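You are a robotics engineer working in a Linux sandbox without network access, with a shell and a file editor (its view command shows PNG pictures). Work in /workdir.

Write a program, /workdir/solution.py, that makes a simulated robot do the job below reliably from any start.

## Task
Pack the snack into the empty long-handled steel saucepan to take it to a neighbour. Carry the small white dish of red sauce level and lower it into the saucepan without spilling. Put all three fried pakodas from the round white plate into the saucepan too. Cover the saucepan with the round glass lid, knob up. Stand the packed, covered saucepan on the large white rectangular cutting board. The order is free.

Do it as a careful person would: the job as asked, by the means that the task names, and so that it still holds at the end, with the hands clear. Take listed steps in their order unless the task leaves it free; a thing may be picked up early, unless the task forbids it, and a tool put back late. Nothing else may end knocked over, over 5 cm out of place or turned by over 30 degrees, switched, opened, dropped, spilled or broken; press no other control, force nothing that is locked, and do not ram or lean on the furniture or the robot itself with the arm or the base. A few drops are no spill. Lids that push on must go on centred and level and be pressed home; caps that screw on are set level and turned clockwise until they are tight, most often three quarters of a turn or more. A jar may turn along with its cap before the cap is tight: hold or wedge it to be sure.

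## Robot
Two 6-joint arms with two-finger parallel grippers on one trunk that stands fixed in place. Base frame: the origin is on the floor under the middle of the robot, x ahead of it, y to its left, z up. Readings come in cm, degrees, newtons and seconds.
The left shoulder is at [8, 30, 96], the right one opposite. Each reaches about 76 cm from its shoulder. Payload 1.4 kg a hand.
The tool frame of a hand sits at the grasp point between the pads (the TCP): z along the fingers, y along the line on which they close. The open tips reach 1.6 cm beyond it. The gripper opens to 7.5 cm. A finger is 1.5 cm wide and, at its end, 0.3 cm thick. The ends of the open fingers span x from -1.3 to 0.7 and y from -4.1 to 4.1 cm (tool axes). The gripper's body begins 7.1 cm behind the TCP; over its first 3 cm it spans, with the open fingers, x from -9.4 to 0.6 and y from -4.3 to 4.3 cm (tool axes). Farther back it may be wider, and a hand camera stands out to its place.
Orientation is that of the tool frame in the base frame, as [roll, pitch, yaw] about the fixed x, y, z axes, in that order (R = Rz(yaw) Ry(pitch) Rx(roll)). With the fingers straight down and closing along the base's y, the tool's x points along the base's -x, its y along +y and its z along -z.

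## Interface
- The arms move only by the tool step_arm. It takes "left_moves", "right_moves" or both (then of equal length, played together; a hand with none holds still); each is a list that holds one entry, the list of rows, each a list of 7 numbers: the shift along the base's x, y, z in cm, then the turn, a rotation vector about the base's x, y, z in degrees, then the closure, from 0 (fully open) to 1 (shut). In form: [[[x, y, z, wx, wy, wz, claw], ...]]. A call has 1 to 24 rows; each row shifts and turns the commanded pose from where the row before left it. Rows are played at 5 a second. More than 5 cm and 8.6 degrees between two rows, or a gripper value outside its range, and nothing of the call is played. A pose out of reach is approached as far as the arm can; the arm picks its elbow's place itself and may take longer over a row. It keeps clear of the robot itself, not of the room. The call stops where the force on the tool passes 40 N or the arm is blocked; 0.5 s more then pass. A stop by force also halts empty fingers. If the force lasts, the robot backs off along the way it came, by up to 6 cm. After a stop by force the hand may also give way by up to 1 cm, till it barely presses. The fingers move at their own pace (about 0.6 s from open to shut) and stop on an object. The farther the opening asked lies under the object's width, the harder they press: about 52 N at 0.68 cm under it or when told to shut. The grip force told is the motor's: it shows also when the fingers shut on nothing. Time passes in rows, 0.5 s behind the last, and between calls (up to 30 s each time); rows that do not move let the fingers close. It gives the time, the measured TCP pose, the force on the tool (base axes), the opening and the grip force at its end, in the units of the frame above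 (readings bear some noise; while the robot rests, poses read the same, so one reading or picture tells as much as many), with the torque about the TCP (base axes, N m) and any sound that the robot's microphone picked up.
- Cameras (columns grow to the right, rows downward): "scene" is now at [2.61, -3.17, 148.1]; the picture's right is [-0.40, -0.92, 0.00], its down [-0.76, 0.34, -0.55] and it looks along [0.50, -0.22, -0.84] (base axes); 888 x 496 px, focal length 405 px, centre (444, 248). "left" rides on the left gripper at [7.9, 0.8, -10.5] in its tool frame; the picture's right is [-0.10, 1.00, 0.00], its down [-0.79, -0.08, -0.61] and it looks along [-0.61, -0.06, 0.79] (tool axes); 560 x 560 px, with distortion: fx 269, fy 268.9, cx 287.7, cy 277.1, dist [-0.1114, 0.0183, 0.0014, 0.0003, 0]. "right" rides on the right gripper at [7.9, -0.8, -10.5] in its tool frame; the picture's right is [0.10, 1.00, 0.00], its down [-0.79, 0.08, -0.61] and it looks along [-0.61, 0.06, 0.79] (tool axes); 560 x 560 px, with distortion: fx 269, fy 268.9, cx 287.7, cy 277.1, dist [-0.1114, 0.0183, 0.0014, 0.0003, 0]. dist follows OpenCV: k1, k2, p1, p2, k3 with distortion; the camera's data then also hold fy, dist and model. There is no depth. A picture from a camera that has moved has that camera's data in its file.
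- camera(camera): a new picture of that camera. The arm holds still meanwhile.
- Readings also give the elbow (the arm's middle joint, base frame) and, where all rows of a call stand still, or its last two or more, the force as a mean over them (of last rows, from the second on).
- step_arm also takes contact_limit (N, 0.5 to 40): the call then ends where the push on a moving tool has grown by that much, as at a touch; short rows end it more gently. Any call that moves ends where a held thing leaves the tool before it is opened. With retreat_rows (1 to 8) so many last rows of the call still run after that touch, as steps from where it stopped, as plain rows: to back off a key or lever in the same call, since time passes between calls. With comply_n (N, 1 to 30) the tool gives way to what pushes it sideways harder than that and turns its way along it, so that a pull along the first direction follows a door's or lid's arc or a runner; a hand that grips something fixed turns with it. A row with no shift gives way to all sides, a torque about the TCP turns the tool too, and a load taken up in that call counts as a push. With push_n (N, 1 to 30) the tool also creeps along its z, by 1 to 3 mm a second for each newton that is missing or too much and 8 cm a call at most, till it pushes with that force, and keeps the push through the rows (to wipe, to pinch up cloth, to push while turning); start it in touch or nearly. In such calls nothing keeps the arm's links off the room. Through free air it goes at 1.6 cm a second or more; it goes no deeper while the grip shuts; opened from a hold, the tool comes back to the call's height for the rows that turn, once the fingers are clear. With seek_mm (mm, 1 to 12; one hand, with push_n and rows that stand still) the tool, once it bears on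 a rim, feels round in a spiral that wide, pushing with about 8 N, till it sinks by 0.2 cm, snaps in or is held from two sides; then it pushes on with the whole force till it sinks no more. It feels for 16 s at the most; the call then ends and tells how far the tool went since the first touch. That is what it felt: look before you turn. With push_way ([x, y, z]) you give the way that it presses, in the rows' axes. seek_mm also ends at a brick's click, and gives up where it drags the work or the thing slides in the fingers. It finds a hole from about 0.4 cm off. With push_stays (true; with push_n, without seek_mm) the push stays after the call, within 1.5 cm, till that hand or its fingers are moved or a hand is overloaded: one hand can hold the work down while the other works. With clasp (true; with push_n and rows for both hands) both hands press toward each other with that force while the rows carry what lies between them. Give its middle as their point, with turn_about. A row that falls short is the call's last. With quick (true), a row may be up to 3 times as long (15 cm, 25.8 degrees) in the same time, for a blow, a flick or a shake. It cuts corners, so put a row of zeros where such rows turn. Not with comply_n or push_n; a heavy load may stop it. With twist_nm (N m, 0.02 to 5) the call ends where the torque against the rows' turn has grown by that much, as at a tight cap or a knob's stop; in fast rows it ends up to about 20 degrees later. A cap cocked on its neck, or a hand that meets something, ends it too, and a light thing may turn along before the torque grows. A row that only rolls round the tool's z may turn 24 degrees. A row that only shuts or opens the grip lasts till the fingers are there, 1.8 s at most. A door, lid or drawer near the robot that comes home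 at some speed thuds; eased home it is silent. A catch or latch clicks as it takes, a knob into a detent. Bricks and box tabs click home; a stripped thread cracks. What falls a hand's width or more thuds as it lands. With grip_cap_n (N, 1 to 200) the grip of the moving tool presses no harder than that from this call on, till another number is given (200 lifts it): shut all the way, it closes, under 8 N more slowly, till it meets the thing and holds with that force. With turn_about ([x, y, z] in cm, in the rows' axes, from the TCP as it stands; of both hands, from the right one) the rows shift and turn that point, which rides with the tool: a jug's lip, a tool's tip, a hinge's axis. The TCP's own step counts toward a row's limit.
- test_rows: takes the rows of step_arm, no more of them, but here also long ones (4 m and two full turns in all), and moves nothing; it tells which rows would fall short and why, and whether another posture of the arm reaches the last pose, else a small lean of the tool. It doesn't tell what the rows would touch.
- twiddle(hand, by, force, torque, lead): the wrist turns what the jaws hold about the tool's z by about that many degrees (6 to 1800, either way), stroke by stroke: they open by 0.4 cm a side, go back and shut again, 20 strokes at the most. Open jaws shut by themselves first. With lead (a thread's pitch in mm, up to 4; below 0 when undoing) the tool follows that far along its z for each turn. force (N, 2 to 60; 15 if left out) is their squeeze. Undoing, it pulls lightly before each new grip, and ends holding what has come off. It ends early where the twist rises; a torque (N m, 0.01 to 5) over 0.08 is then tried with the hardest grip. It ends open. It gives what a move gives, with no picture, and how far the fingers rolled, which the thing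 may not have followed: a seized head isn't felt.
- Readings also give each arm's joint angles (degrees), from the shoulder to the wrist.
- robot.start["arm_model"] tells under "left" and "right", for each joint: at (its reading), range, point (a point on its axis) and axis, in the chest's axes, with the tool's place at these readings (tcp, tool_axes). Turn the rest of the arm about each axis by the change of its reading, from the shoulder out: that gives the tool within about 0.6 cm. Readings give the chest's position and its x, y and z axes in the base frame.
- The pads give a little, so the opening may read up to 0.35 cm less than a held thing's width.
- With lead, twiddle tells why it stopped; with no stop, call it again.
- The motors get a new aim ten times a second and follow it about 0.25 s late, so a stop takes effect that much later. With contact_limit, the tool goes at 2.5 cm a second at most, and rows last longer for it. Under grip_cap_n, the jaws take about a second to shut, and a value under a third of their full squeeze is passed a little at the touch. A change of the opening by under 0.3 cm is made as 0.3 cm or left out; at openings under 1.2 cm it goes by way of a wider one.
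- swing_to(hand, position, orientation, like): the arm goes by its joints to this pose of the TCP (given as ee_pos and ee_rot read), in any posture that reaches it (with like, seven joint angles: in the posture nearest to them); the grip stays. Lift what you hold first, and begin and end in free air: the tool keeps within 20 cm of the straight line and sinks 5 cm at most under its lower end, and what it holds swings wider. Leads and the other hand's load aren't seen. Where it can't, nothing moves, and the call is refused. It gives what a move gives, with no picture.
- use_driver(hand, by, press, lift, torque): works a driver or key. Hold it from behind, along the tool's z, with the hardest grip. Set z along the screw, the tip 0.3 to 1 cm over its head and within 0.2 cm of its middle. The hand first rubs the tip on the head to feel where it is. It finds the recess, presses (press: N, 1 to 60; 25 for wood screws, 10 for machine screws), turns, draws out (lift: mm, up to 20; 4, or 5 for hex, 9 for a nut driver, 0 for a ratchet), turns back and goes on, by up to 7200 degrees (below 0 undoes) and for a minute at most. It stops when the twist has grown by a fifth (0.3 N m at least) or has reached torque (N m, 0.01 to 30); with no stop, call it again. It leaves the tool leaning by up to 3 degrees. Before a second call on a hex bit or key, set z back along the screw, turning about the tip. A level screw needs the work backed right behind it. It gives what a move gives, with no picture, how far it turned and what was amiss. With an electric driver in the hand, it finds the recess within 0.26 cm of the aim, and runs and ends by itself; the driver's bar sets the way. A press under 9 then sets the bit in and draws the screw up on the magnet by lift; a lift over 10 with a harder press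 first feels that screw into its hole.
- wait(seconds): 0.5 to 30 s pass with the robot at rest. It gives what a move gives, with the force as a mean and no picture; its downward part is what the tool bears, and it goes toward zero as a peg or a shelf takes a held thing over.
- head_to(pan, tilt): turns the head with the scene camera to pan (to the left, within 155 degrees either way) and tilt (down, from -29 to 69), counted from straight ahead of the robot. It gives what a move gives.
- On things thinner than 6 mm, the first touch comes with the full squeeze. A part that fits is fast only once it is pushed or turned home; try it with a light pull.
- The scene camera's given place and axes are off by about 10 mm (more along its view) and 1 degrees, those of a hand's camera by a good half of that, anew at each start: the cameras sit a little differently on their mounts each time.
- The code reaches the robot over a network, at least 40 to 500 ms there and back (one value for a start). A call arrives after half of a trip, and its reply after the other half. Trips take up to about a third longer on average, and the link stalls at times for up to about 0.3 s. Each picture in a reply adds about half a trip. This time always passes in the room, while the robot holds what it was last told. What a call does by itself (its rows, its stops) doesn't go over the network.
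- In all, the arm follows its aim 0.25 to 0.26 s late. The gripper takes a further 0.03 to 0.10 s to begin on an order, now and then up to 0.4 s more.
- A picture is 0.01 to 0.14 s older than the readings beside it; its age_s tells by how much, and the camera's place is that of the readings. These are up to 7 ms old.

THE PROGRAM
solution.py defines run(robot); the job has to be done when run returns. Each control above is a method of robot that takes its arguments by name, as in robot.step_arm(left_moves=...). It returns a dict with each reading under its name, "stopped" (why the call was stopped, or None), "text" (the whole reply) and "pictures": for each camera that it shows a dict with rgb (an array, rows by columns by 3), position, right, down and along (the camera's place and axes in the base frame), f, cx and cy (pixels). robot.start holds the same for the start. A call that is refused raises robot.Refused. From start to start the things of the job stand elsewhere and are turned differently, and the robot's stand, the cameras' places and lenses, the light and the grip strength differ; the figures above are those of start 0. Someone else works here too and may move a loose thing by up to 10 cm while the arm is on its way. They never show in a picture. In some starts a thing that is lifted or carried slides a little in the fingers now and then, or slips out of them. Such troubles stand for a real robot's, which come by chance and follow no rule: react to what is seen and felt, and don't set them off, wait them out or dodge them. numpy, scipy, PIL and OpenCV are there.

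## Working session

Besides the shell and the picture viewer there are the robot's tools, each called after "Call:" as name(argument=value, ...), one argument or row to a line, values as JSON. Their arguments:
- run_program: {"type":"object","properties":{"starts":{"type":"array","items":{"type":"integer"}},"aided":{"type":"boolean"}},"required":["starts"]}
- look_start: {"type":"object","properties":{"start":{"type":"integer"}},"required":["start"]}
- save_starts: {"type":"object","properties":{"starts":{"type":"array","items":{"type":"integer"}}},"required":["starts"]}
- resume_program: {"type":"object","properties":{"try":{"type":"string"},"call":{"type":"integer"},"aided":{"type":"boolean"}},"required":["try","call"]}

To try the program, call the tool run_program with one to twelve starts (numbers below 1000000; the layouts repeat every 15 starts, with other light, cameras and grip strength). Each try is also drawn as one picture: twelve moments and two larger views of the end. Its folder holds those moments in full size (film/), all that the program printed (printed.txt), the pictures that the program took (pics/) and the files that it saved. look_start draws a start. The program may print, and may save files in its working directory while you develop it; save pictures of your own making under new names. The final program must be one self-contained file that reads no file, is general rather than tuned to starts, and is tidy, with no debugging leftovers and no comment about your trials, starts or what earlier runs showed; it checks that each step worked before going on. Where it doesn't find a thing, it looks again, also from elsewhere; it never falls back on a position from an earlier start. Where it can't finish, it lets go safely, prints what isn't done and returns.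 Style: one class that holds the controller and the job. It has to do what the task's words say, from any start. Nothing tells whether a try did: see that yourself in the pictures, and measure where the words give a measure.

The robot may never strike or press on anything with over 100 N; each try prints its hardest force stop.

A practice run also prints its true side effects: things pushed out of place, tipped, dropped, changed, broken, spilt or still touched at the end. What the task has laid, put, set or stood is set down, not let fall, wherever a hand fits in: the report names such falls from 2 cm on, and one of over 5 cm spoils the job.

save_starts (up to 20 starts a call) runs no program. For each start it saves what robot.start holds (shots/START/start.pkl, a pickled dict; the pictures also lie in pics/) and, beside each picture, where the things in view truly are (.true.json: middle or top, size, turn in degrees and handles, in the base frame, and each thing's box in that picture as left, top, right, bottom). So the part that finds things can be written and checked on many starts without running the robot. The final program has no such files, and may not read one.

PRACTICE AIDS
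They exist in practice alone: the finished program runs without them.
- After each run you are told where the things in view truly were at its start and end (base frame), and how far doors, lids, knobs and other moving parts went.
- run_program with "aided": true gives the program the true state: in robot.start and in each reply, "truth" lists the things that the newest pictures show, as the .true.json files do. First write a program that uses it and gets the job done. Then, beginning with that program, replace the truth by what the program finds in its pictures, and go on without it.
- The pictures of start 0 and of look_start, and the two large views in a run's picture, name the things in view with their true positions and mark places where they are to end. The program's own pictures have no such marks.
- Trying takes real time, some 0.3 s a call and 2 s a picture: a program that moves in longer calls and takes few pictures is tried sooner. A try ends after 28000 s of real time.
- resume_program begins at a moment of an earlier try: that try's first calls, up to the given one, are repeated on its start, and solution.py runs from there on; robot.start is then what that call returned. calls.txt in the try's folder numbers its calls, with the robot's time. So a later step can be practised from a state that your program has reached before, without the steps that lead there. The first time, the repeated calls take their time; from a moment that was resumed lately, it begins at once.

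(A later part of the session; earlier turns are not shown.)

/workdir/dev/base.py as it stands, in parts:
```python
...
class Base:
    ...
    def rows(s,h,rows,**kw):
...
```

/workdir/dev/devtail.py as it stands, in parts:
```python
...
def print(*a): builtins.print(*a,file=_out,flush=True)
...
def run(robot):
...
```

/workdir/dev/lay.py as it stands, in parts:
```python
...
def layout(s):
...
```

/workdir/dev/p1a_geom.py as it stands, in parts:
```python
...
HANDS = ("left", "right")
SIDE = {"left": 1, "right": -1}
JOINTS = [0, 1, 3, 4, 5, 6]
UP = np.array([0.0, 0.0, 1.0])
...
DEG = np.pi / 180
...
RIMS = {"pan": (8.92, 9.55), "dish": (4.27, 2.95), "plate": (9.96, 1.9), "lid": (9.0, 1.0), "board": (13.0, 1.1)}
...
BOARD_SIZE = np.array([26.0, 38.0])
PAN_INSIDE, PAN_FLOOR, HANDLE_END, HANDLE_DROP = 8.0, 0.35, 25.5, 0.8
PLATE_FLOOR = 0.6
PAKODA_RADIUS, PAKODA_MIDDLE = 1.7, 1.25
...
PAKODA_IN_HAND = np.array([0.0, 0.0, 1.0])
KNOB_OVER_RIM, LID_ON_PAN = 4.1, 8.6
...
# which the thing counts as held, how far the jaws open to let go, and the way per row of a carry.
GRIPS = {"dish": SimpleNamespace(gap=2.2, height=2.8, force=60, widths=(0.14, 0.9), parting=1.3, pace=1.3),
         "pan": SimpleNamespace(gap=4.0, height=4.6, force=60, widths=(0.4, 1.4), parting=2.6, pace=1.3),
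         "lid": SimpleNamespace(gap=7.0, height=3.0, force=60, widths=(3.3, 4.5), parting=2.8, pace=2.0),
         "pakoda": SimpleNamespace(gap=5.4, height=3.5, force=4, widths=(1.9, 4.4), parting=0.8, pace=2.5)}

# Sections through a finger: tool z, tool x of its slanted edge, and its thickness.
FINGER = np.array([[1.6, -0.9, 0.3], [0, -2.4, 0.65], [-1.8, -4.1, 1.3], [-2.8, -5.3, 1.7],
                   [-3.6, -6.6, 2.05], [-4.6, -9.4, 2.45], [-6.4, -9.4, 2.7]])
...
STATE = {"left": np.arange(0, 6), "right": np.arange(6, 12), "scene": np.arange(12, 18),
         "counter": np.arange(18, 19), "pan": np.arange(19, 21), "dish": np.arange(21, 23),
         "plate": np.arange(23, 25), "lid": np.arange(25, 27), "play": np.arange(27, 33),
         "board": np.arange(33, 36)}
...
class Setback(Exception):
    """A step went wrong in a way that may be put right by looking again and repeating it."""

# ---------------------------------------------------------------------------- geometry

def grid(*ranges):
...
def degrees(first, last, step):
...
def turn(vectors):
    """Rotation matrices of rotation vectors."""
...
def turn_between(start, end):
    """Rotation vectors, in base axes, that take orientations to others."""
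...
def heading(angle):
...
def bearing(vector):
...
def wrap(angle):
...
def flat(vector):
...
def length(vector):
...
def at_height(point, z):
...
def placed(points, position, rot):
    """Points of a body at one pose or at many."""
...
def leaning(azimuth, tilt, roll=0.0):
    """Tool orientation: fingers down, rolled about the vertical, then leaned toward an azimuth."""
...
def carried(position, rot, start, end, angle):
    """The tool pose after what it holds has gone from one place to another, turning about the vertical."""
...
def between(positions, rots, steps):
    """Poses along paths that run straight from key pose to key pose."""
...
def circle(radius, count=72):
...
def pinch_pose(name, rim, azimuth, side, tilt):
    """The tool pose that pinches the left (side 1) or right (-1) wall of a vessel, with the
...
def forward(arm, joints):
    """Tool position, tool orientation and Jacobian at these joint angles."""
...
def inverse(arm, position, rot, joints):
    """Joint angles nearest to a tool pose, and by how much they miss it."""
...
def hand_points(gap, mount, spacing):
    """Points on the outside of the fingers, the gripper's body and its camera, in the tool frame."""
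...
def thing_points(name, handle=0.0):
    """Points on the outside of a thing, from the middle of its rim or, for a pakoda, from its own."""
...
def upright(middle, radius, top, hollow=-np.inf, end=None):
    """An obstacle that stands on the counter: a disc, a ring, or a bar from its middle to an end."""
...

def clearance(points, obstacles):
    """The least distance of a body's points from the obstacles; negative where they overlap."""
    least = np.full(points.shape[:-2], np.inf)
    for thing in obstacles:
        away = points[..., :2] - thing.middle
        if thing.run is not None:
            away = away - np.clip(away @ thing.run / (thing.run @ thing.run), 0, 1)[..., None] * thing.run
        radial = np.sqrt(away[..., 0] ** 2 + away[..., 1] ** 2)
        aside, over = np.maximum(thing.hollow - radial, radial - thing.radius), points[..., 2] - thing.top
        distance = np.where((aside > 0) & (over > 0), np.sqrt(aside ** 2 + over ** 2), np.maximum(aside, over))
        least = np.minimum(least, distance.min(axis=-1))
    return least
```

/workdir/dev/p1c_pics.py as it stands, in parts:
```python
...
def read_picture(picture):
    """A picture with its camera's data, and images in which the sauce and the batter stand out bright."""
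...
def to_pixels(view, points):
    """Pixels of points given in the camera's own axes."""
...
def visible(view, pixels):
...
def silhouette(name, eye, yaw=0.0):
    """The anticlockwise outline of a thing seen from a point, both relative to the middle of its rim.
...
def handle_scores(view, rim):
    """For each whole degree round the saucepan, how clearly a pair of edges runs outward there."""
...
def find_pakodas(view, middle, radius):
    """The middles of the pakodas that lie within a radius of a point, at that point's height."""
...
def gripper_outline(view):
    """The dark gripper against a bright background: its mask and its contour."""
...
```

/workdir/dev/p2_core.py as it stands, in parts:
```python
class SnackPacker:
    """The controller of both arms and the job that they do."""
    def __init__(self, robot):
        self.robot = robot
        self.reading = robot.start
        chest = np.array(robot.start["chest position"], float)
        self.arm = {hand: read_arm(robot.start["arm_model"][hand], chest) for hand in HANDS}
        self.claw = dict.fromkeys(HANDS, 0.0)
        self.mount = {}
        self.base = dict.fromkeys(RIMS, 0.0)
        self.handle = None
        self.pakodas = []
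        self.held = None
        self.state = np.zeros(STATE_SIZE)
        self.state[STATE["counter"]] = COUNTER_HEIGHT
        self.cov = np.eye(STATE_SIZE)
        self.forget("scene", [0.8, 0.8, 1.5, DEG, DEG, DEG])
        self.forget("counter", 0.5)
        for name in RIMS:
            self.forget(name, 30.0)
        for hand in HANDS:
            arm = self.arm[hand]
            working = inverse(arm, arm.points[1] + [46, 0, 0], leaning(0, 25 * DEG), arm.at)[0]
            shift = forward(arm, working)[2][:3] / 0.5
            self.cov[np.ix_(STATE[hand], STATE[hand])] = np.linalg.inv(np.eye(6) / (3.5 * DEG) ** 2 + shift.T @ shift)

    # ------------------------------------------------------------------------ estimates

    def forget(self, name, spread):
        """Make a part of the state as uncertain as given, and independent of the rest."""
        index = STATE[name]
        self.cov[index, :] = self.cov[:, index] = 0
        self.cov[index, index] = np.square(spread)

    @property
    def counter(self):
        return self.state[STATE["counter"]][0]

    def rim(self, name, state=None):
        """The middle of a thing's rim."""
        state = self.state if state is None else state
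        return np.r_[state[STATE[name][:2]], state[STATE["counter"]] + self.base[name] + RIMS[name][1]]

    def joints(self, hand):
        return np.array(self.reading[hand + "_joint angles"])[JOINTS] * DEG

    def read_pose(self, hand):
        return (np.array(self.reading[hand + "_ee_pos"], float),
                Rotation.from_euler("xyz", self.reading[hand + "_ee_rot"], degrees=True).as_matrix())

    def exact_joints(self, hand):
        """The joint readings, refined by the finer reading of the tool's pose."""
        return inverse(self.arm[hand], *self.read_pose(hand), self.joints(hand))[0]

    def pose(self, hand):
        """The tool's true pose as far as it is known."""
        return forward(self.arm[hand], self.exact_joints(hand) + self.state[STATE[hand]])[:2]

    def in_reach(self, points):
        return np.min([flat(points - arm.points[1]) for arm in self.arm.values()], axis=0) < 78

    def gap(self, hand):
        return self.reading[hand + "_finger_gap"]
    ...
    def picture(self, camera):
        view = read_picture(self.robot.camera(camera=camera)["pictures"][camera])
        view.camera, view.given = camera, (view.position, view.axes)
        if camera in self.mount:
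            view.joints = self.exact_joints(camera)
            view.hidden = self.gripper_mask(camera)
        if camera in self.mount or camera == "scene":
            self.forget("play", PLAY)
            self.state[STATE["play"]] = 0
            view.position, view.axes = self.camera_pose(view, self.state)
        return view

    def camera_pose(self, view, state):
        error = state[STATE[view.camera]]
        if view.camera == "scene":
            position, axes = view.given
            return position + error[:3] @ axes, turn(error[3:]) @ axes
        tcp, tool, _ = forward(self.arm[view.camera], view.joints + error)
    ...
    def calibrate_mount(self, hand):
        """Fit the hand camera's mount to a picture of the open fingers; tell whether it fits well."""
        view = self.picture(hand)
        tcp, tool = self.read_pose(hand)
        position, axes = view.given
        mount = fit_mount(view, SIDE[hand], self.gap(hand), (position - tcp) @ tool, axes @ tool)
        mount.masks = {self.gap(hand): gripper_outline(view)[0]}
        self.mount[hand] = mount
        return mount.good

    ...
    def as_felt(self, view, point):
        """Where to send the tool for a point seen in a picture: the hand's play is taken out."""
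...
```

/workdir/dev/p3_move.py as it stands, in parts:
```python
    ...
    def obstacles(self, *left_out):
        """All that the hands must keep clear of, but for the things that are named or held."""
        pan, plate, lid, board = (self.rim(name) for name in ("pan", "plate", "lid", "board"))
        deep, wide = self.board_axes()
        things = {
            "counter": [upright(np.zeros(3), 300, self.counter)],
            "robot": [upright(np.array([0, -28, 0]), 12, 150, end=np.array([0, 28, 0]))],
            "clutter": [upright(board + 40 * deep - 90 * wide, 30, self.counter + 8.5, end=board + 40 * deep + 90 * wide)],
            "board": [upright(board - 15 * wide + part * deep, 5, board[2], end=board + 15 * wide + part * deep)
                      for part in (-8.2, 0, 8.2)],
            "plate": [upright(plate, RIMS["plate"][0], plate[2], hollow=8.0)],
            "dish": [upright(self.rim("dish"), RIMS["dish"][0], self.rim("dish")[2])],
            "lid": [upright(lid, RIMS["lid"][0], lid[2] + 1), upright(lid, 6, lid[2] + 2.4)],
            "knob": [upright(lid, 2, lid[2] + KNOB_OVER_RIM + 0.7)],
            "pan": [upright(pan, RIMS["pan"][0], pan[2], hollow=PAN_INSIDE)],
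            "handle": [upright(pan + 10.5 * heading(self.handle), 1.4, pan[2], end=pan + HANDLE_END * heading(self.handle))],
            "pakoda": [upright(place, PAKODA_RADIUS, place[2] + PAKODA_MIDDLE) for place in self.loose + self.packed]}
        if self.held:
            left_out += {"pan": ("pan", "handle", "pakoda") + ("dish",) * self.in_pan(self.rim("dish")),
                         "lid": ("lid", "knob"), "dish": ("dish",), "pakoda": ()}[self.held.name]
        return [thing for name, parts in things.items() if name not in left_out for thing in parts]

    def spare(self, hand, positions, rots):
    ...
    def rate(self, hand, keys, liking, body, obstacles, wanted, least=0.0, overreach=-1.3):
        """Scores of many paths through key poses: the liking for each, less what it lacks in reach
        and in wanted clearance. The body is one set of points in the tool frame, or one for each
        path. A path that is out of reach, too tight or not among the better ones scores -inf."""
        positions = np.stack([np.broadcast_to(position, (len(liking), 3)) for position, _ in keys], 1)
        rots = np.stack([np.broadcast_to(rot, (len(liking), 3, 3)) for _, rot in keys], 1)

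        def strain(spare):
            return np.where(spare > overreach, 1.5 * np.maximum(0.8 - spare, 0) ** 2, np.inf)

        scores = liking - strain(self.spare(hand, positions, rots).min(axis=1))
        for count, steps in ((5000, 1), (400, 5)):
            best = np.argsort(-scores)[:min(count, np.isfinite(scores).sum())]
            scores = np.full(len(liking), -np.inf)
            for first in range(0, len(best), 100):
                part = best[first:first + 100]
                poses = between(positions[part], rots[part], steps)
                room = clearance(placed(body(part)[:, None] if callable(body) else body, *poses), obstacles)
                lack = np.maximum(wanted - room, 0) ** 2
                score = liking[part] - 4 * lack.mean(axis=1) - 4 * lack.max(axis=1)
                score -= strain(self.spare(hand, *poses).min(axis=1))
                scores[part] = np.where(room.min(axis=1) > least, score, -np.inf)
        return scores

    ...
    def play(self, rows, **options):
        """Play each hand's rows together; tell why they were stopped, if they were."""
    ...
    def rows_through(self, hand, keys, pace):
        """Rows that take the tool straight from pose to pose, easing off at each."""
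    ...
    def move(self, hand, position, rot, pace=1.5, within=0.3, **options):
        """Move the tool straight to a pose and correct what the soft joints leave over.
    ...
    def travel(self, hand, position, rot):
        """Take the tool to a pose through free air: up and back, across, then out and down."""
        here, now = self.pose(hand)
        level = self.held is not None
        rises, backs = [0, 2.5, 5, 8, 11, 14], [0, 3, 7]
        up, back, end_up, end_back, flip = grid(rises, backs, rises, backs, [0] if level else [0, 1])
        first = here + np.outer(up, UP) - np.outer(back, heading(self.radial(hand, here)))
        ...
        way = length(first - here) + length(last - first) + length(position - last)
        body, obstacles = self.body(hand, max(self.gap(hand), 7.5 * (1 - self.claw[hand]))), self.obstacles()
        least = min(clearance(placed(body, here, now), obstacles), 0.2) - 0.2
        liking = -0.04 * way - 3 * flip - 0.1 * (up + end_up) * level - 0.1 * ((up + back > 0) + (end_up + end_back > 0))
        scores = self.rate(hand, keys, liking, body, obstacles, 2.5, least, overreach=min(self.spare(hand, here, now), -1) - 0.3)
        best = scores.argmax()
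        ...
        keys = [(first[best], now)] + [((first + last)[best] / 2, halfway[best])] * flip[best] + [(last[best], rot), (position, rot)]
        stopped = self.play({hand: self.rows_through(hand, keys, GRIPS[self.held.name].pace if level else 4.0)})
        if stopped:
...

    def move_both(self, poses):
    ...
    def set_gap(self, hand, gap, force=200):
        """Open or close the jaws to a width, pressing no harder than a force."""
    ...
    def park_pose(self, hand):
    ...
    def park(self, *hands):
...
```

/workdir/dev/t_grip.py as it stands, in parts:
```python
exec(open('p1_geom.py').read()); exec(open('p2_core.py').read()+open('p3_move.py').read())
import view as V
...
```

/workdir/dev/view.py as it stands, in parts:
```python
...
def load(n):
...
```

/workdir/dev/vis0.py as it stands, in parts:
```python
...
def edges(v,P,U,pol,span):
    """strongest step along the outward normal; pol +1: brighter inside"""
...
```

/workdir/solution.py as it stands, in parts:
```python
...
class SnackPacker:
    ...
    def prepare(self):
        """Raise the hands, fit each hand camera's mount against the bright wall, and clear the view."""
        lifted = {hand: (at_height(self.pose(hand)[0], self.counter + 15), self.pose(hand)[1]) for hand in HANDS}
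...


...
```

```bash
cd /workdir/dev; python3 - <<'E'
s=open('p3_move.py').read()
s=s.replace('''"pakoda": [upright(place, PAKODA_RADIUS, place[2] + PAKODA_MIDDLE) for place in self.loose + self.packed]}
        if self.held:
            left_out += {"pan": ("pan", "handle", "pakoda") + ("dish",) * self.in_pan(self.rim("dish")),
                         "lid": ("lid", "knob"), "dish": ("dish",), "pakoda": ()}[self.held.name]
        return [thing for name, parts in things.items() if name not in left_out for thing in parts]
''','''"floors": [upright(plate, 8.0, self.counter + PLATE_FLOOR - 0.5), upright(pan, 8.0, self.pan_floor - 0.5)],
            "pakoda": pakodas(self.loose[:1]), "others": pakodas(self.loose[1:]), "packed": pakodas(self.packed)}
        return [thing for name, parts in things.items() if name not in left_out for thing in parts]

    def parts(self, name):
        """The obstacles that go along when a thing is carried."""
        if name == "pan":
            return ("pan", "handle", "packed") + ("dish",) * self.in_pan(self.rim("dish"))
        return ("lid", "knob") if name == "lid" else (name,)
''').replace('''but for the things that are named or held."""
''','''but for the named parts."""
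        def pakodas(places):
            return [upright(place, PAKODA_RADIUS, place[2] + PAKODA_MIDDLE) for place in places]

''').replace(''' The body is one set of points in the tool frame, or one for each
        path. A path that is out of reach, too tight or not among the better ones scores -inf."""''',''' One that is out of reach, too tight or not among the better ones
        scores -inf."""''').replace('placed(body(part)[:, None] if callable(body) else body, *poses)','placed(body, *poses)')
s=s.replace('level = self.held is not None','level = bool(self.held) and self.held.name != "pakoda"')
s=s.replace('''        body, obstacles = self.body(hand, max(self.gap(hand), 7.5 * (1 - self.claw[hand]))), self.obstacles()
''','''        body = self.body(hand, max(self.gap(hand), 7.5 * (1 - self.claw[hand])))
        obstacles = self.obstacles(*self.parts(self.held.name) if self.held else ())
''').replace('GRIPS[self.held.name].pace if level else 4.0','GRIPS[self.held.name].pace if self.held else 4.0')
s=s.replace('((up + back > 0) + (end_up + end_back > 0))','(np.sign(up + back) + np.sign(end_up + end_back))')
open('p3_move.py','w').write(s)
c=open('p2_core.py').read()
c=c.replace('''        self.handle = None
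        self.pakodas = []
''','''        self.handle = 0.0
        self.loose, self.packed = [], []
''')
c=c.replace('''    def joints(self, hand):''','''    @property
    def pan_floor(self):
        return self.counter + self.base["pan"] + PAN_FLOOR

    def place_of(self, name):
        """The middle of a thing's rim, or of the pakoda whose turn it is."""
        return self.loose[0] if name == "pakoda" else self.rim(name)

    def board_axes(self):
        """The directions of the board's depth, away from the robot, and of its width."""
        yaw = self.state[STATE["board"]][2]
        return heading(yaw), heading(yaw + np.pi / 2)

    def on_board(self, points):
        """How far points lie inside the board's edges."""
        return (BOARD_SIZE / 2 - np.abs((points - self.rim("board")) @ np.array(self.board_axes()).T)).min(axis=-1)

    def in_pan(self, point):
        return bool(flat(point - self.rim("pan")) < PAN_INSIDE - 1)

    def joints(self, hand):''')
c=c.replace('''            view.position, view.axes = self.camera_pose(view, self.state)
        return view
''','''            view.position, view.axes = self.camera_pose(view, self.state)
        if self.held:
            points = (placed(self.held.points, *self.pose(self.held.hand)) - view.position) @ view.axes.T
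            pixels = np.clip(to_pixels(view, points[points[:, 2] > 0.5]), -3000, 3000).astype(np.int32)
            shape = cv2.fillConvexPoly(np.zeros(view.grey.shape, np.uint8), cv2.convexHull(pixels), 1)
            view.hidden = view.hidden | (cv2.dilate(shape, np.ones((9, 9))) > 0)
        return view
''')
c=c.replace('''        self.mount[hand] = mount
''','''        mount.view = view
        view.hidden = cv2.dilate(mount.masks[self.gap(hand)], np.ones((15, 15))) > 0
        self.mount[hand] = mount
''')
c=c.rstrip('\n')+'''

    def in_view(self, view, eyes, axes, points):
        """Which points a camera shows from one pose or from many, with the saucepan's wall in the way."""
        rays = points - eyes[..., None, :]
        seen = visible(view, to_pixels(view, rays @ np.swapaxes(axes, -1, -2)))
        pan = self.rim("pan")
        to_rim = np.clip((points[:, 2] + 0.5 - pan[2]) / np.minimum(rays[..., 2], -0.1), 0, 1)[..., None]
        inside = [flat(points - share * to_rim * rays - pan) < 8.4 for share in np.linspace(0, 1, 5)]
        return seen & (np.all(inside, axis=0) | ~np.any(inside, axis=0))

    def see_pakodas(self, view, known, middle, radius):
        """The pakodas that a picture shows round a point, and those known ones that it can't show."""
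        found = [self.as_felt(view, place) for place in find_pakodas(view, middle, radius)]
        return found + [place for place in known if all(flat(place - other) > 2.5 for other in found) and
                        (flat(place - middle) > radius or
                         not self.in_view(view, view.position, view.axes, place + circle(1.3, 6)).all())]

    def find(self, view, name):
        """Where a picture shows a thing, at or near the place where it was; None if it doesn't."""
        if name != "pakoda":
            return self.sight(view, name)
        was = self.loose[0]
        found = self.see_pakodas(view, [], was, 3.0)
        if not found:
            return None
        self.loose[0] = min(found, key=lambda place: flat(place - was))
        return self.loose[0]

    def sight_all(self, view, first):
        """Find one thing in a picture, then the others that it shows well; gives the place of the first."""
        place = self.find(view, first)
        for name in RIMS:
            outline = self.rim(name) + silhouette(name, view.position - self.rim(name))
            if name != first and self.in_view(view, view.position, view.axes, outline).mean() > 0.75 \\
                    and not (self.held and self.held.name == name) and length(view.position - self.rim(name)) < 45:
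                self.sight(view, name, within=2.5)
        return place

'''
open('p2_core.py','w').write(c)
E
cat > p4_look.py <<'E'
    # ------------------------------------------------------------------------ looking round

    def prepare(self):
        """Raise the hands, fit each hand camera's mount against the bright wall, and clear the view."""
        self.move_both({hand: (at_height(self.pose(hand)[0], self.counter + 15), self.pose(hand)[1]) for hand in HANDS})
        waiting = HANDS
        for azimuth, tilt in ((0, 105), (0, 120), (25, 110), (-15, 95)):
            self.move_both({hand: (np.array([40.0, SIDE[hand] * 32.0, self.counter + 32]),
                                   leaning(SIDE[hand] * azimuth * DEG, tilt * DEG)) for hand in waiting})
            waiting = [hand for hand in waiting if not self.calibrate_mount(hand)]
            if not waiting:
                break
        for gap in (4.5, 2.5, 0.4):
            self.claw = dict.fromkeys(HANDS, 1 - gap / 7.5)
            self.play({hand: [np.zeros(6)] * 3 for hand in HANDS})
            for hand in HANDS:
                self.mount[hand].masks[self.gap(hand)] = gripper_outline(self.picture(hand))[0]
        self.claw = dict.fromkeys(HANDS, 0.0)
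        self.move_both({hand: self.park_pose(hand) for hand in HANDS})

    def survey(self):
        """Find everything with the head camera, turning the head where something doesn't show."""
        missing = [name for name in ("plate", "board", "pan", "dish", "lid") if not self.shut_in(name)]
        for pan, tilt in ((-8, 52), (-20, 47), (10, 56), (-35, 55)):
            self.reading = self.robot.head_to(pan=pan, tilt=tilt)
            view = self.picture("scene")
            for name in list(missing):
                if self.sight(view, name) is not None or self.sight(view, name, [52, -10], 60) is not None:
                    missing.remove(name)
                    if name == "pan":
                        self.handle = self.handle_in([view])
                    if name == "plate":
                        self.loose = self.see_pakodas(view, [], self.pakoda_level(self.rim("plate")), 9.0)
            if not missing:
                return view
        raise Setback("nowhere in view: " + ", ".join(missing))

    def shut_in(self, name):
        """Whether the saucepan's wall or its lid hides a thing from the head."""
        return self.in_pan(self.rim("dish")) and self.base["dish"] > 0 if name == "dish" else \
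            name == "pan" and self.base["lid"] > LID_ON_PAN - 1

    def handle_in(self, views):
        return wrap(sum(handle_scores(view, self.rim("pan")) for view in views).argmax() * DEG)

    def pakoda_level(self, place):
        """The middle of a pakoda that lies at a place."""
        floor = self.pan_floor if self.in_pan(place) else self.counter + max(
            PLATE_FLOOR * (flat(place - self.rim("plate")) < RIMS["plate"][0]), RIMS["board"][1] * (self.on_board(place) > 0))
        return at_height(place, floor + PAKODA_MIDDLE)

    def look(self, hand, points, rots):
        """Take a picture from where the hand camera sees points best, with the tool turned much
        like one of the given orientations."""
        mount, middle = self.mount[hand], points.mean(axis=0)
        which, untilt, swing, rise, distance = grid(np.arange(len(rots)), degrees(0, 30, 10), degrees(-20, 20, 20),
                                                    degrees(25, 85, 10), [15, 19, 23, 28, 34])
        rots = turn(untilt[:, None] * heading(bearing(rots[which, :, 2]) + np.pi / 2)) @ rots[which]
        axes = mount.axes @ np.swapaxes(rots, 1, 2)
        eyes = middle + distance[:, None] * (np.outer(np.sin(rise), UP)
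                                             - np.cos(rise)[:, None] * heading(bearing(axes[:, 2]) + swing))
        positions = eyes - rots @ mount.position
        liking = (12 * self.in_view(mount.view, eyes, axes, points).mean(axis=1) - 0.06 * distance - 1.5 * untilt
                  + 2.5 * np.minimum(rise, 55 * DEG) - 0.3 * length(turn_between(self.pose(hand)[1], rots)))
        scores = self.rate(hand, [(positions, rots)], liking, self.body(hand, 7.5), self.obstacles(), 3.0, 1.0)
        if np.isinf(scores.max()):
            raise Setback(f"the {hand} hand has no place to look from")
        self.travel(hand, positions[scores.argmax()], rots[scores.argmax()])
        return self.picture(hand)

    def look_at(self, hand, name, rot=None, roll=0.0):
        """Find a thing with a hand camera, from other sides too if need be; gives the picture."""
        for swing in degrees(0, 50, 25) * [0, 1, -0.5]:
            middle = self.place_of(name)
            facing = leaning(self.radial(hand, middle) + swing, 40 * DEG, roll) if rot is None or swing else rot
            view = self.look(hand, middle + circle(3.0 if name == "pakoda" else RIMS[name][0] + 1.5, 16), facing[None])
            if self.sight_all(view, name) is not None:
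                return view
        raise Setback(f"the {name} isn't where it was")

    def calibrate(self):
        """Learn the offsets of each arm's joints from views of the same things in unlike postures."""
        views = []
        for hand, name in (("left", "plate"), ("right", "lid")):
            for roll in (-60 * DEG, 60 * DEG):
                self.look_at(hand, name, roll=SIDE[hand] * roll)
            views.append(self.look_at(hand, "pan"))
            self.park(hand)
        self.handle = self.handle_in(views + [self.survey()])

    def look_into_pan(self, hand):
        """Find the saucepan and the pakodas in it."""
        floor = at_height(self.rim("pan"), self.pan_floor + PAKODA_MIDDLE)
        points = np.vstack([floor + circle(6.0, 20), floor + circle(3.0, 8), self.rim("pan") + circle(9.5, 10)])
        view = self.look(hand, points, leaning(self.radial(hand, floor), 30 * DEG, degrees(-100, 100, 25)))
        if self.sight(view, "pan") is None or flat(self.rim("pan") - floor) > 2.5:
            raise Setback("the saucepan isn't where it was")
        self.packed = self.see_pakodas(view, self.packed, self.pakoda_level(self.rim("pan")), 6.8)
        return view

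    def check_place(self, hand, name):
        """Where a thing is now, by the hand camera or else by the head; its last place if both are blocked."""
        was = self.place_of(name)
        place = self.find(self.picture(hand), name)
        if place is None and name == "pakoda":
            raise Setback("the pakoda isn't where it was")
        if place is None:
            place = self.find(self.picture("scene"), name)
        return was if place is None else place

E
cat > p5_job.py <<'E'
    # ------------------------------------------------------------------------ taking and setting down

    def grasps(self, hand, name):
        """The best grasp of each kind that a hand has of a thing."""
        middle = self.place_of(name)
        radial, swings = self.radial(hand, middle), degrees(-50, 50, 10)
        kinds = len(swings)
        if name == "pakoda":
            tilt, roll, swing = grid(degrees(6, 36, 6), degrees(-60, 60, 20), swings)
            rots = leaning(radial + swing, tilt, roll)
            positions, liking = middle - rots @ PAKODA_IN_HAND, -np.abs(tilt - 15 * DEG) - 4 * np.abs(rots[:, 2, 1])
        elif name == "lid":
            tilt, swing = grid(degrees(46, 64, 3), swings)
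            rots = leaning(radial + swing, tilt)
            positions, liking = middle + KNOB_OVER_RIM * UP + 0 * rots[:, 0], -np.abs(tilt - 50 * DEG)
        else:
            tilts, liked = (degrees(26, 56, 3), 27 * DEG) if name == "dish" else (degrees(45, 65, 5), 50 * DEG)
            side, tilt, swing = grid([1, -1], tilts, swings)
            positions, rots = pinch_pose(name, middle, radial + swing, side, tilt)
            liking, kinds = -3 * np.abs(tilt - liked), kinds if name == "dish" else 1
        grip = GRIPS[name]
        scores = self.rate(hand, [(positions + grip.height * UP, rots), (positions, rots)], liking - 0.4 * np.abs(swing),
                           hand_points(grip.gap, self.mount[hand], 1.2), self.obstacles("knob" if name == "lid" else name),
                           0.9 if name == "pakoda" else 1.8).reshape(-1, kinds)
        best = (scores.argmax(axis=1) + kinds * np.arange(len(scores)))[np.isfinite(scores.max(axis=1))]
        if not len(best):
            raise Setback(f"the {hand} hand can't get at the {name}")
        return SimpleNamespace(middle=middle, positions=positions[best], rots=rots[best], scores=scores.ravel()[best])

    def plan_carry(self, hand, name, spots, liking, support, entry=None, grasps=None):
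        """The best way to take a thing and set it down level at one of the spots, or None.

        The liking is given for each spot, or for each spot and each of the turns in TURNS.
        """
        grasps = grasps or (self.held.grasp if self.held else self.grasps(hand, name))
        shapes = np.array([thing_points(name, self.handle + angle) for angle in TURNS])
        room = clearance(spots[:, None, None] + shapes, self.obstacles("counter", "floors", *support, *self.parts(name)))
        liking = np.where(room > 0.1, liking - 2 * np.maximum(GRIPS[name].room - room, 0) ** 2 - 0.1 * np.abs(TURNS), -np.inf)
        spot, angle = np.nonzero(np.isfinite(liking))
        grasp, pair = grid(np.arange(len(grasps.scores)), np.arange(len(spot)))
        spot, angle = spot[pair], angle[pair]
        if not len(spot):
            return None
        positions, rots = carried(grasps.positions[grasp], grasps.rots[grasp], grasps.middle, spots[spot], TURNS[angle])
        keys = [positions + HOVER * UP, positions]
        if entry is not None:
            keys.insert(0, positions + entry - spots[spot])
        scores = self.rate(hand, [(key, rots) for key in keys], grasps.scores[grasp] + liking[spot, angle],
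                           hand_points(GRIPS[name].parting, self.mount[hand], 0.8 if entry is not None else 2.0),
                           self.obstacles(*self.parts(name)), 0.9 if entry is not None else 1.8)
        best = scores.argmax()
        if np.isinf(scores[best]):
            return None
        return SimpleNamespace(score=scores[best], middle=grasps.middle, position=grasps.positions[grasp[best]],
                               rot=grasps.rots[grasp[best]], spot=spots[spot[best]], turn=TURNS[angle[best]],
                               keys=[(key[best], rots[best]) for key in keys])

    def take(self, hand, name, planner):
        """Look at a thing, grasp it as the planner says and lift it."""
        grip = GRIPS[name]
        self.park(*set(HANDS) - {hand})
        self.claw[hand] = 1 - grip.gap / 7.5
        for _ in range(3):
            self.look_at(hand, name, needed(planner(), name).rot)
            plan = needed(planner(), name)
            self.travel(hand, plan.position + grip.height * UP, plan.rot)
            self.move(hand, plan.position + grip.height * UP, plan.rot, within=0.45)
            shift = self.check_place(hand, name) - plan.middle
            if flat(shift) < 1.5:
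                break
        else:
            raise Setback(f"the {name} doesn't stay where it is")
        position, middle = plan.position + shift, plan.middle + shift
        if self.move(hand, position, plan.rot, pace=0.8, within=0.25, contact_limit=12) > 0.9:
            raise Setback(f"the hand met something on its way to the {name}")
        self.set_gap(hand, 0, grip.force)
        if not grip.widths[0] < self.gap(hand) < grip.widths[1]:
            raise Setback(f"the fingers missed the {name}")
        position = at_height(position, self.pose(hand)[0][2])
        self.held = SimpleNamespace(
            hand=hand, name=name, width=self.gap(hand), points=(thing_points(name, self.handle) + middle - position) @ plan.rot,
            grasp=SimpleNamespace(middle=middle, positions=position[None], rots=plan.rot[None], scores=np.zeros(1)))
        self.move(hand, position + HOVER * UP, plan.rot, pace=0.7, within=0.8)

    def set_down(self, planner, target=None):
        """Carry what is held to where the planner says, lower it, let go and rise."""
        hand, name = self.held.hand, self.held.name
        for _ in range(3):
            plan = needed(planner(), name)
            was = self.rim(target) if target else np.zeros(3)
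            self.travel(hand, *plan.keys[0])
            self.move(hand, *plan.keys[0], pace=1.0, within=0.4)
            shift = self.check_place(hand, target) - was if target else was
            if flat(shift) < 1.5:
                break
        else:
            raise Setback(f"the {target} doesn't stay where it is")
        keys = [(position + shift, rot) for position, rot in plan.keys]
        for key in keys[1:]:
            if self.move(hand, *key, pace=0.8, within=0.3, contact_limit=14) > 1.2:
                raise Setback(f"the {name} met something on its way down")
        if name != "pakoda":
            self.feel_support(hand, name)
        self.note_set_down(name, plan.spot + shift, plan.turn)
        self.held = None
        self.set_gap(hand, self.gap(hand) + GRIPS[name].parting)
        self.play({hand: self.rows_through(hand, keys[-2::-1], 1.2)})

    def feel_support(self, hand, name):
        """Press lightly down, to make sure that something bears what is held."""
        for _ in range(3):
            before = self.pose(hand)[0]
            self.play({hand: [np.array([0, 0, -0.4, 0, 0, 0])] * 2 + [np.zeros(6)]})
            if before[2] - self.pose(hand)[0][2] < 0.35:
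                return
        raise Setback(f"nothing bears the {name}")

    def note_set_down(self, name, spot, angle):
        """Bring the estimates up to date with where a thing and what it holds have been put."""
        if name == "pakoda":
            self.loose.pop(0)
            self.packed.append(self.pakoda_level(spot))
            return
        moves = {name: spot}
        if name == "pan":
            def along(point):
                return carried(point, np.eye(3), self.rim("pan"), spot, angle)[0]

            if self.in_pan(self.rim("dish")):
                moves["dish"] = along(self.rim("dish"))
            self.packed, self.handle = [along(place) for place in self.packed], wrap(self.handle + angle)
        for thing, place in moves.items():
            self.base[thing] += place[2] - self.rim(thing)[2]
            self.state[STATE[thing]] = place[:2]
            self.forget(thing, 0.6)

    def resting(self, name, places, base):
        """Where a thing's rim is when it stands at places on a support of this height."""
        places = np.atleast_2d(places)
        return np.c_[places[:, :2], np.full(len(places), self.counter + base + RIMS[name][1])]

    # ------------------------------------------------------------------------ the job

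    def bring_pan_near(self):
        """Unless it stands so already, stand the saucepan where the left hand can work deep inside it."""
        def liking(spots, handles):
            away = np.abs(wrap(handles - self.radial("left", spots)[:, None] + 65 * DEG))
            return (-0.5 * np.maximum(self.distance("left", spots) - PACKING_DISTANCE, 0)[:, None] ** 2
                    - 8 * np.maximum(away - 55 * DEG, 0) ** 2)

        def planner():
            pan = self.rim("pan")
            nearest = min(pan[0], self.rim("lid")[0] - 0.5, self.rim("plate")[0] - 1.5)
            spots = np.stack(grid(nearest + np.arange(0, 9, 1.5), np.arange(-15, 25, 1.0)), 1)
            spots = self.resting("pan", spots, 0)
            spots = spots[np.abs(self.distance("left", spots) - PACKING_DISTANCE) < 4]
            merit = liking(spots, self.handle + TURNS) - 0.03 * flat(spots - pan)[:, None]
            return self.plan_carry("right", "pan", spots, merit, ())

        if liking(self.rim("pan")[None], np.array([self.handle])).item() < -2.5:
            self.take("right", "pan", planner)
            self.set_down(planner)

    def plan_insertion(self, grasps=None):
        """The best way to stand the dish in the saucepan, to one side as the left arm sees it."""
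        pan = self.rim("pan")
        radial = self.radial("left", pan)
        angle, radius = grid(degrees(-175, 180, 10), [2.5, 3.0])
        spots = self.resting("dish", pan + radius[:, None] * heading(radial + angle), self.base["pan"] + PAN_FLOOR)
        liking = -1.5 * np.abs(np.abs(angle) - 95 * DEG) * (len(self.packed) < 3) + 0.6 * (radius - 3)
        entry = pan + (RIMS["dish"][1] + 1.2) * UP - 1.5 * heading(radial)
        return self.plan_carry("left", "dish", spots, liking[:, None], ("pan",), entry, grasps)

    def plan_slot(self):
        """The best way to lay a pakoda in the saucepan, packed from the far side and off the dish's spot."""
        pan, plate = self.rim("pan"), self.rim("plate")
        radial = self.radial("left", pan)
        side, tilt = grid([1, -1], [27 * DEG, 30 * DEG])
        positions, rots = pinch_pose("dish", plate, np.full(4, radial), side, tilt)
        dish = self.rim("dish") if self.in_pan(self.rim("dish")) else needed(self.plan_insertion(
            SimpleNamespace(middle=plate, positions=positions, rots=rots, scores=np.zeros(4))), "dish").spot
        angle, radius = grid(degrees(-175, 180, 10), [3.6, 4.4, 5.2])
        slots = self.pakoda_level(pan) + radius[:, None] * heading(radial + angle)
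        room = np.min([flat(slots - dish) - 2.7] + [flat(slots - place) for place in self.packed], axis=0) - 2 * PAKODA_RADIUS
        slot, swing, tilt, roll = grid(np.flatnonzero(room > 0), degrees(-80, 80, 20), degrees(4, 36, 8), degrees(-120, 120, 20))
        if not len(slot):
            return None
        rots = leaning(radial + swing, tilt, roll)
        body = hand_points(self.held.width + GRIPS["pakoda"].parting, self.mount["left"], 0.8)
        fall = np.maximum(0.3 - PAKODA_MIDDLE - ((body - PAKODA_IN_HAND) @ rots[:, 2].T).min(axis=0), 0.2)
        positions = slots[slot] + np.outer(fall, UP) - rots @ PAKODA_IN_HAND
        entry = pan + (PAKODA_MIDDLE + 1.8) * UP - 1.5 * heading(radial) - rots @ PAKODA_IN_HAND
        liking = (-1.2 * np.abs(angle[slot]) * (len(self.packed) < 2) - 3 * np.maximum(0.8 - room[slot], 0) ** 2
                  + 0.4 * radius[slot] - fall)
        keys = [entry, positions + HOVER * UP, positions]
        scores = self.rate("left", [(key, rots) for key in keys], liking, body, self.obstacles("pakoda"), 0.9)
        best = scores.argmax()
        if np.isinf(scores[best]):
            return None
        return SimpleNamespace(score=scores[best], spot=slots[slot[best]], turn=0.0, keys=[(key[best], rots[best]) for key in keys])

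    def pack_pakodas(self):
        def planner():
            grasps = self.grasps("left", "pakoda")
            best = grasps.scores.argmax()
            return SimpleNamespace(middle=grasps.middle, position=grasps.positions[best], rot=grasps.rots[best])

        self.bring_pan_near()
        self.park("right")
        for _ in range(5):
            self.look_into_pan("left")
            if len(self.packed) >= 3 and not self.loose:
                return
            if not self.loose:
                raise Setback("a pakoda is missing")
            self.loose.sort(key=lambda place: self.distance("left", place))
            self.take("left", "pakoda", planner)
            self.set_down(self.plan_slot, "pan")
        raise Setback("the pakodas aren't all in the saucepan")

    def pack_dish(self):
        """Lower the dish into the saucepan. Where the hand can't take it steeply enough for that,
        the dish first goes onto the empty plate, which is nearer."""
        def to_plate():
            spots = self.resting("dish", self.rim("plate"), PLATE_FLOOR)
            return self.plan_carry("left", "dish", spots, np.zeros((1, 1)), ("plate",))

        if not self.in_pan(self.rim("dish")):
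            self.bring_pan_near()
            direct = self.plan_insertion()
            if (direct is None or direct.score < -2.5) and flat(self.rim("dish") - self.rim("plate")) > 4:
                self.take("left", "dish", to_plate)
                self.set_down(to_plate, "plate")
            self.take("left", "dish", self.plan_insertion)
            self.set_down(self.plan_insertion, "pan")
        view = self.look_into_pan("left")
        if self.sight(view, "dish", within=4) is None or not self.in_pan(self.rim("dish")):
            raise Setback("the dish doesn't show in the saucepan")

    def stand_on_board(self):
        def planner():
            deep, wide = self.board_axes()
            back, aside = grid(np.arange(-4.2, 0.1, 0.7), np.arange(-9, 9.1, 1.5))
            spots = self.resting("pan", self.rim("board") + np.outer(back, deep) + np.outer(aside, wide), RIMS["board"][1])
            liking = (-0.6 * np.maximum(10.5 - self.on_board(spots), 0) ** 2
                      - 0.25 * np.maximum(self.distance("right", spots) - 60, 0) ** 2)
            under_hand = np.maximum(np.abs(wrap(self.handle + TURNS - self.radial("right", spots)[:, None])) - 140 * DEG, 0)
            return self.plan_carry("right", "pan", spots, liking[:, None] - 4 * under_hand, ("board",))

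        if self.on_board(self.rim("pan")) < 8:
            self.take("right", "pan", planner)
            self.set_down(planner, "board")
        self.look_at("right", "pan")
        if self.on_board(self.rim("pan")) < 8:
            raise Setback("the saucepan doesn't stand on the board")

    def cover(self):
        def planner():
            spots = self.resting("lid", self.rim("pan"), self.base["pan"] + LID_ON_PAN)
            return self.plan_carry("right", "lid", spots, np.zeros((1, 1)), ("pan", "handle"))

        self.take("right", "lid", planner)
        self.set_down(planner, "pan")
        self.look_at("right", "lid")

    def recover(self):
        """Put back what is held, let go, clear the view and look at everything anew."""
        if self.held:
            hand, name, grasp = self.held.hand, self.held.name, self.held.grasp
            keys = [(grasp.positions[0] + rise * UP, grasp.rots[0]) for rise in (HOVER, 0)]
            self.set_down(lambda: SimpleNamespace(spot=grasp.middle, turn=0.0, keys=keys))
        for hand in HANDS:
            if self.claw[hand] == 1:
                self.set_gap(hand, self.gap(hand) + 1.5)
        self.park(*HANDS)
        self.survey()

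    def do_job(self):
        steps = [self.survey, self.calibrate, self.pack_pakodas, self.pack_dish, self.stand_on_board, self.cover]
        self.prepare()
        setbacks = 0
        while steps and setbacks < 6:
            try:
                if setbacks:
                    self.recover()
                while steps:
                    steps[0]()
                    steps.pop(0)
            except Setback as setback:
                print("Setback:", setback)
                setbacks += 1
        self.park(*HANDS)


E
python3 - <<'E'
g=open('/workdir/dev/p1a_geom.py').read()
g=g.replace('parting=1.3, pace=1.3)','parting=1.3, pace=1.3, room=1.0)').replace('parting=2.6, pace=1.3)','parting=2.6, pace=1.3, room=2.5)').replace('parting=2.8, pace=2.0)','parting=2.8, pace=2.0, room=1.0)')
g=g.replace('''
# Sections through a finger''','''HOVER, PACKING_DISTANCE = 2.3, 48.0
TURNS = np.arange(-120, 121, 8) * DEG

# Sections through a finger''')
g=g.replace('''# ---------------------------------------------------------------------------- geometry
''','''def needed(plan, name):
    if plan is None:
        raise Setback(f"there is no way to carry the {name} to its place")
    return plan


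# ---------------------------------------------------------------------------- geometry
''')
open('/workdir/dev/p1a_geom.py','w').write(g)
E
cat > sim.py <<'E'
# kinematic stand-in for the robot: checks the planning on all layouts
exec(open('off.py').read())
import lay,time,traceback
START=pickle.load(open('../shots/0/start.pkl','rb'));MOUNT=V.load(10)['mount'];PIC=V.load(10)['log'][0]['pic']
class Kin:
    def __init__(s):
        s.start=START;s.r={k:v for k,v in START.items() if k!='pictures'};s.t=0;s.calls=0
    def step_arm(s,**kw):
        b=s.b;s.calls+=1
        for h in HANDS:
            if h+'_moves' not in kw: continue
            p,R=b.read_pose(h);q=b.joints(h);rows=np.array(kw[h+'_moves'][0])
            assert length(rows[:,:3]).max()<=5 and length(rows[:,3:6]).max()<=8.6
            for row in rows:
                p=p+row[:3];R=turn(row[3:6]*DEG)@R;q,miss=inverse(b.arm[h],p,R,q)
                if miss>.3: s.log.append(f'MISS{miss:.1f}')
                s.elbow=min(s.elbow,q[2]/DEG)
            p,R,_=forward(b.arm[h],q);J=np.zeros(7);J[JOINTS]=q/DEG;g=7.5*(1-rows[-1,6])
            s.r={**s.r,h+'_ee_pos':p,h+'_ee_rot':Rotation.from_matrix(R).as_euler('xyz',degrees=True),h+'_joint angles':J,h+'_finger_gap':g if g>0 else s.width,'stopped':None}
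        s.t+=len(rows)*.2+.9
        return s.r
    def head_to(s,**k): return s.r
class Sim(SnackPacker):
    def __init__(s,l,off=None):
        r=Kin();SnackPacker.__init__(s,r);r.b=s;r.log=[];r.elbow=180;s.mount=MOUNT
        for h in HANDS:
            v=read_picture(PIC);v.hidden=cv2.dilate(MOUNT[h].masks[max(MOUNT[h].masks)],np.ones((15,15)))>0;MOUNT[h].view=v
            if off is not None: s.state[STATE[h]]=off
        for n in ('pan','dish','plate','lid','board'): s.state[STATE[n][:2]]=l[n]
        s.handle=l['handle']*DEG;s.loose=[s.pakoda_level(p) for p in l['pakodas']]
    def calibrate_mount(s,h): return True
    def prepare(s):
        s.move_both({h:(at_height(s.pose(h)[0],102),s.pose(h)[1]) for h in HANDS});s.move_both({h:s.park_pose(h) for h in HANDS})
    def survey(s): pass
    def handle_in(s,v): return s.handle
    def picture(s,c): return None
    def find(s,v,n): return s.place_of(n)
    def sight(s,v,n,**k): return s.place_of(n)
    def sight_all(s,v,n): return s.place_of(n)
    def see_pakodas(s,v,known,*a): return known
    def feel_support(s,*a): pass
    def recover(s): raise RuntimeError('setback')
    def look(s,h,pts,rots):
        SnackPacker.look(s,h,pts,rots);p,R=s.pose(h);m=s.mount[h];e=p+R@m.position;d=e-pts.mean(0)
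        if VERB: s.robot.log.append(f'(see {s.in_view(m.view,e,m.axes@R.T,pts).mean():.2f} el{np.degrees(np.arctan2(d[2],flat(d))):.0f} d{length(d):.0f})')
    def take(s,h,n,planner):
        s.robot.width={'dish':.3,'pan':.7,'lid':3.9,'pakoda':3.3}[n];SnackPacker.take(s,h,n,planner)
        g=s.held.grasp;R=g.rots[0];p=g.positions[0]
        if n!='pakoda': s.robot.log.append(f'\n   {n} th{np.degrees(np.arccos(-R[2,2])):.0f} sw{wrap(bearing(R[:,2])-s.radial(h,p))/DEG:.0f} sp{s.spare(h,p,R):.1f}')
    def set_down(s,planner,target=None):
        h,n=s.held.hand,s.held.name;pl=planner()
        if pl is not None:
            P=np.array([k[0] for k in pl.keys])[None];R=np.array([k[1] for k in pl.keys])[None];P,R=between(P,R,5)
            room=clearance(placed(hand_points(s.gap(h)+GRIPS[n].parting,s.mount[h],.6),P,R),s.obstacles('floors','counter',*s.parts(n))).min()
            d=pl.spot-s.rim('pan');w=f'r{flat(d):.1f}@{wrap(bearing(d)-s.radial(h,s.rim("pan")))/DEG:.0f}' if target=='pan' else f'{pl.spot[:2].round(1)} d{s.distance("left" if target!="board" else h,pl.spot):.1f} hd{wrap(s.handle+pl.turn)/DEG:.0f}'
            s.robot.log.append(('\n   pak' if n=='pakoda' else '')+f'-> {w} room{room:.1f} sp{s.spare(h,P,R).min():.1f} sc{pl.score:.1f}')
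        SnackPacker.set_down(s,planner,target)
VERB='v' in sys.argv
LID={1:[44.5,-49.5]}
if __name__=='__main__':
  for k in eval(sys.argv[1]):
    l=lay.layout(k);b=Sim(l);t=time.time()
    try: b.do_job()
    except RuntimeError: pass
    except Exception: traceback.print_exc()
    print(k,f'd{flat(l["pan"]-[8,30]):.1f} hd{l["handle"]} T{b.robot.t:.0f} calls{b.robot.calls} elbow{b.robot.elbow:.0f} cpu{time.time()-t:.0f}',*b.robot.log)
E
OMP_NUM_THREADS=1 python3 sim.py "[0]" v
```

```text
0 d52.7 hd172.0 T302 calls117 elbow43 cpu84 (see 1.00 el55 d28) (see 1.00 el55 d34) (see 1.00 el35 d23) (see 1.00 el55 d28) (see 1.00 el55 d23) (see 1.00 el45 d23) (see 1.00 el45 d23) 
   pan th51 sw20 sp10.0 -> [45.1  0. ] d47.7 hd-156 room7.2 sp4.8 sc-0.3 (see 1.00 el65 d28) (see 1.00 el55 d19) 
   pak-> r5.2@65 room0.7 sp0.6 sc0.3 (see 1.00 el65 d28) (see 1.00 el65 d15) 
   pak-> r4.4@115 room0.7 sp1.0 sc-1.7 (see 0.95 el55 d19) (see 1.00 el45 d19) 
   pak-> r5.2@25 room0.3 sp6.4 sc-2.1 (see 1.00 el65 d28) (see 1.00 el35 d19) 
   dish th42 sw-5 sp2.3 -> [51.5 21.3] d44.3 hd-156 room2.8 sp10.6 sc0.0 (see 1.00 el55 d19) 
   dish th28 sw-25 sp8.3 -> r3.0@-75 room0.6 sp1.1 sc-0.8 (see 0.95 el55 d19) (see 1.00 el45 d23) 
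   pan th51 sw-28 sp8.6 -> [ 69.2 -31.1] d61.2 hd-140 room6.2 sp4.2 sc-0.4 (see 1.00 el25 d28) (see 1.00 el45 d23) 
   lid th61 sw0 sp0.8 -> r0.0@1 room3.3 sp0.9 sc0.0 (see 1.00 el25 d28)
```

```bash
cd /workdir/dev; python3 - <<'E'
g=open('p1a_geom.py').read()
i=g.index('def clearance(')
g=g[:i]+'''def clearance(points, obstacles, enough=3.5):
    """The least distance of a body's points from the obstacles; negative where they overlap."""
    def radial(x, y):
        x, y = x - float(thing.middle[0]), y - float(thing.middle[1])
        if thing.run is not None:
            run_x, run_y = map(float, thing.run)
            share = np.clip((x * run_x + y * run_y) / (run_x ** 2 + run_y ** 2), 0, 1)
            x, y = x - share * run_x, y - share * run_y
        return np.sqrt(x * x + y * y)

    x, y, z = np.moveaxis(points.reshape(-1, *points.shape[-2:]), 2, 0).astype(np.float32, order="C")
    middle_x, middle_y, lowest = x.mean(axis=1), y.mean(axis=1), z.min(axis=1)
    size = np.sqrt((x - middle_x[:, None]) ** 2 + (y - middle_y[:, None]) ** 2).max(axis=1)
    least = np.full(len(x), enough)
    for thing in obstacles:
        near = np.maximum(radial(middle_x, middle_y) - size - thing.radius, lowest - thing.top) < least
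        if near.any():
            away, over = radial(x[near], y[near]), z[near] - float(thing.top)
            aside = np.maximum(thing.hollow - away, away - thing.radius)
            distance = np.sqrt(np.maximum(aside, 0) ** 2 + np.maximum(over, 0) ** 2) + np.minimum(np.maximum(aside, over), 0)
            least[near] = np.minimum(least[near], distance.min(axis=1))
    return least.reshape(points.shape[:-2])


'''
open('p1a_geom.py','w').write(g)
E
cat > prof.py <<'E'
import sys;sys.argv=['x','[]']
exec(open('sim.py').read())
import cProfile,pstats
b=Sim(lay.layout(1));cProfile.run('b.do_job()','/tmp/p');pstats.Stats('/tmp/p').sort_stats('tottime').print_stats(8)
E
OMP_NUM_THREADS=1 python3 prof.py | tail -16 | cut -c1-150
```

```text
Setback: the left hand has no free wayTraceback (most recent call last):
  File "/workdir/dev/prof.py", line 4, in <module>
    b=Sim(lay.layout(1));cProfile.run('b.do_job()','/tmp/p');pstats.Stats('/tmp/p').sort_stats('tottime').print_stats(8)
                         ~~~~~~~~~~~~^^^^^^^^^^^^^^^^^^^^^^^
    return _pyprofile._Utils(Profile).run(statement, filename, sort)
           ~~~~~~~~~~~~~~~~~~~~~~~~~~~~~~^^^^^^^^^^^^^^^^^^^^^^^^^^^
    prof.run(statement)
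    ~~~~~~~~^^^^^^^^^^^
    return self.runctx(cmd, dict, dict)
           ~~~~~~~~~~~^^^^^^^^^^^^^^^^^
    exec(cmd, globals, locals)
    ~~~~^^^^^^^^^^^^^^^^^^^^^^
  File "<string>", line 1, in <module>
  File "<string>", line 1314, in do_job
  File "<string>", line 42, in recover
RuntimeError: setback
```

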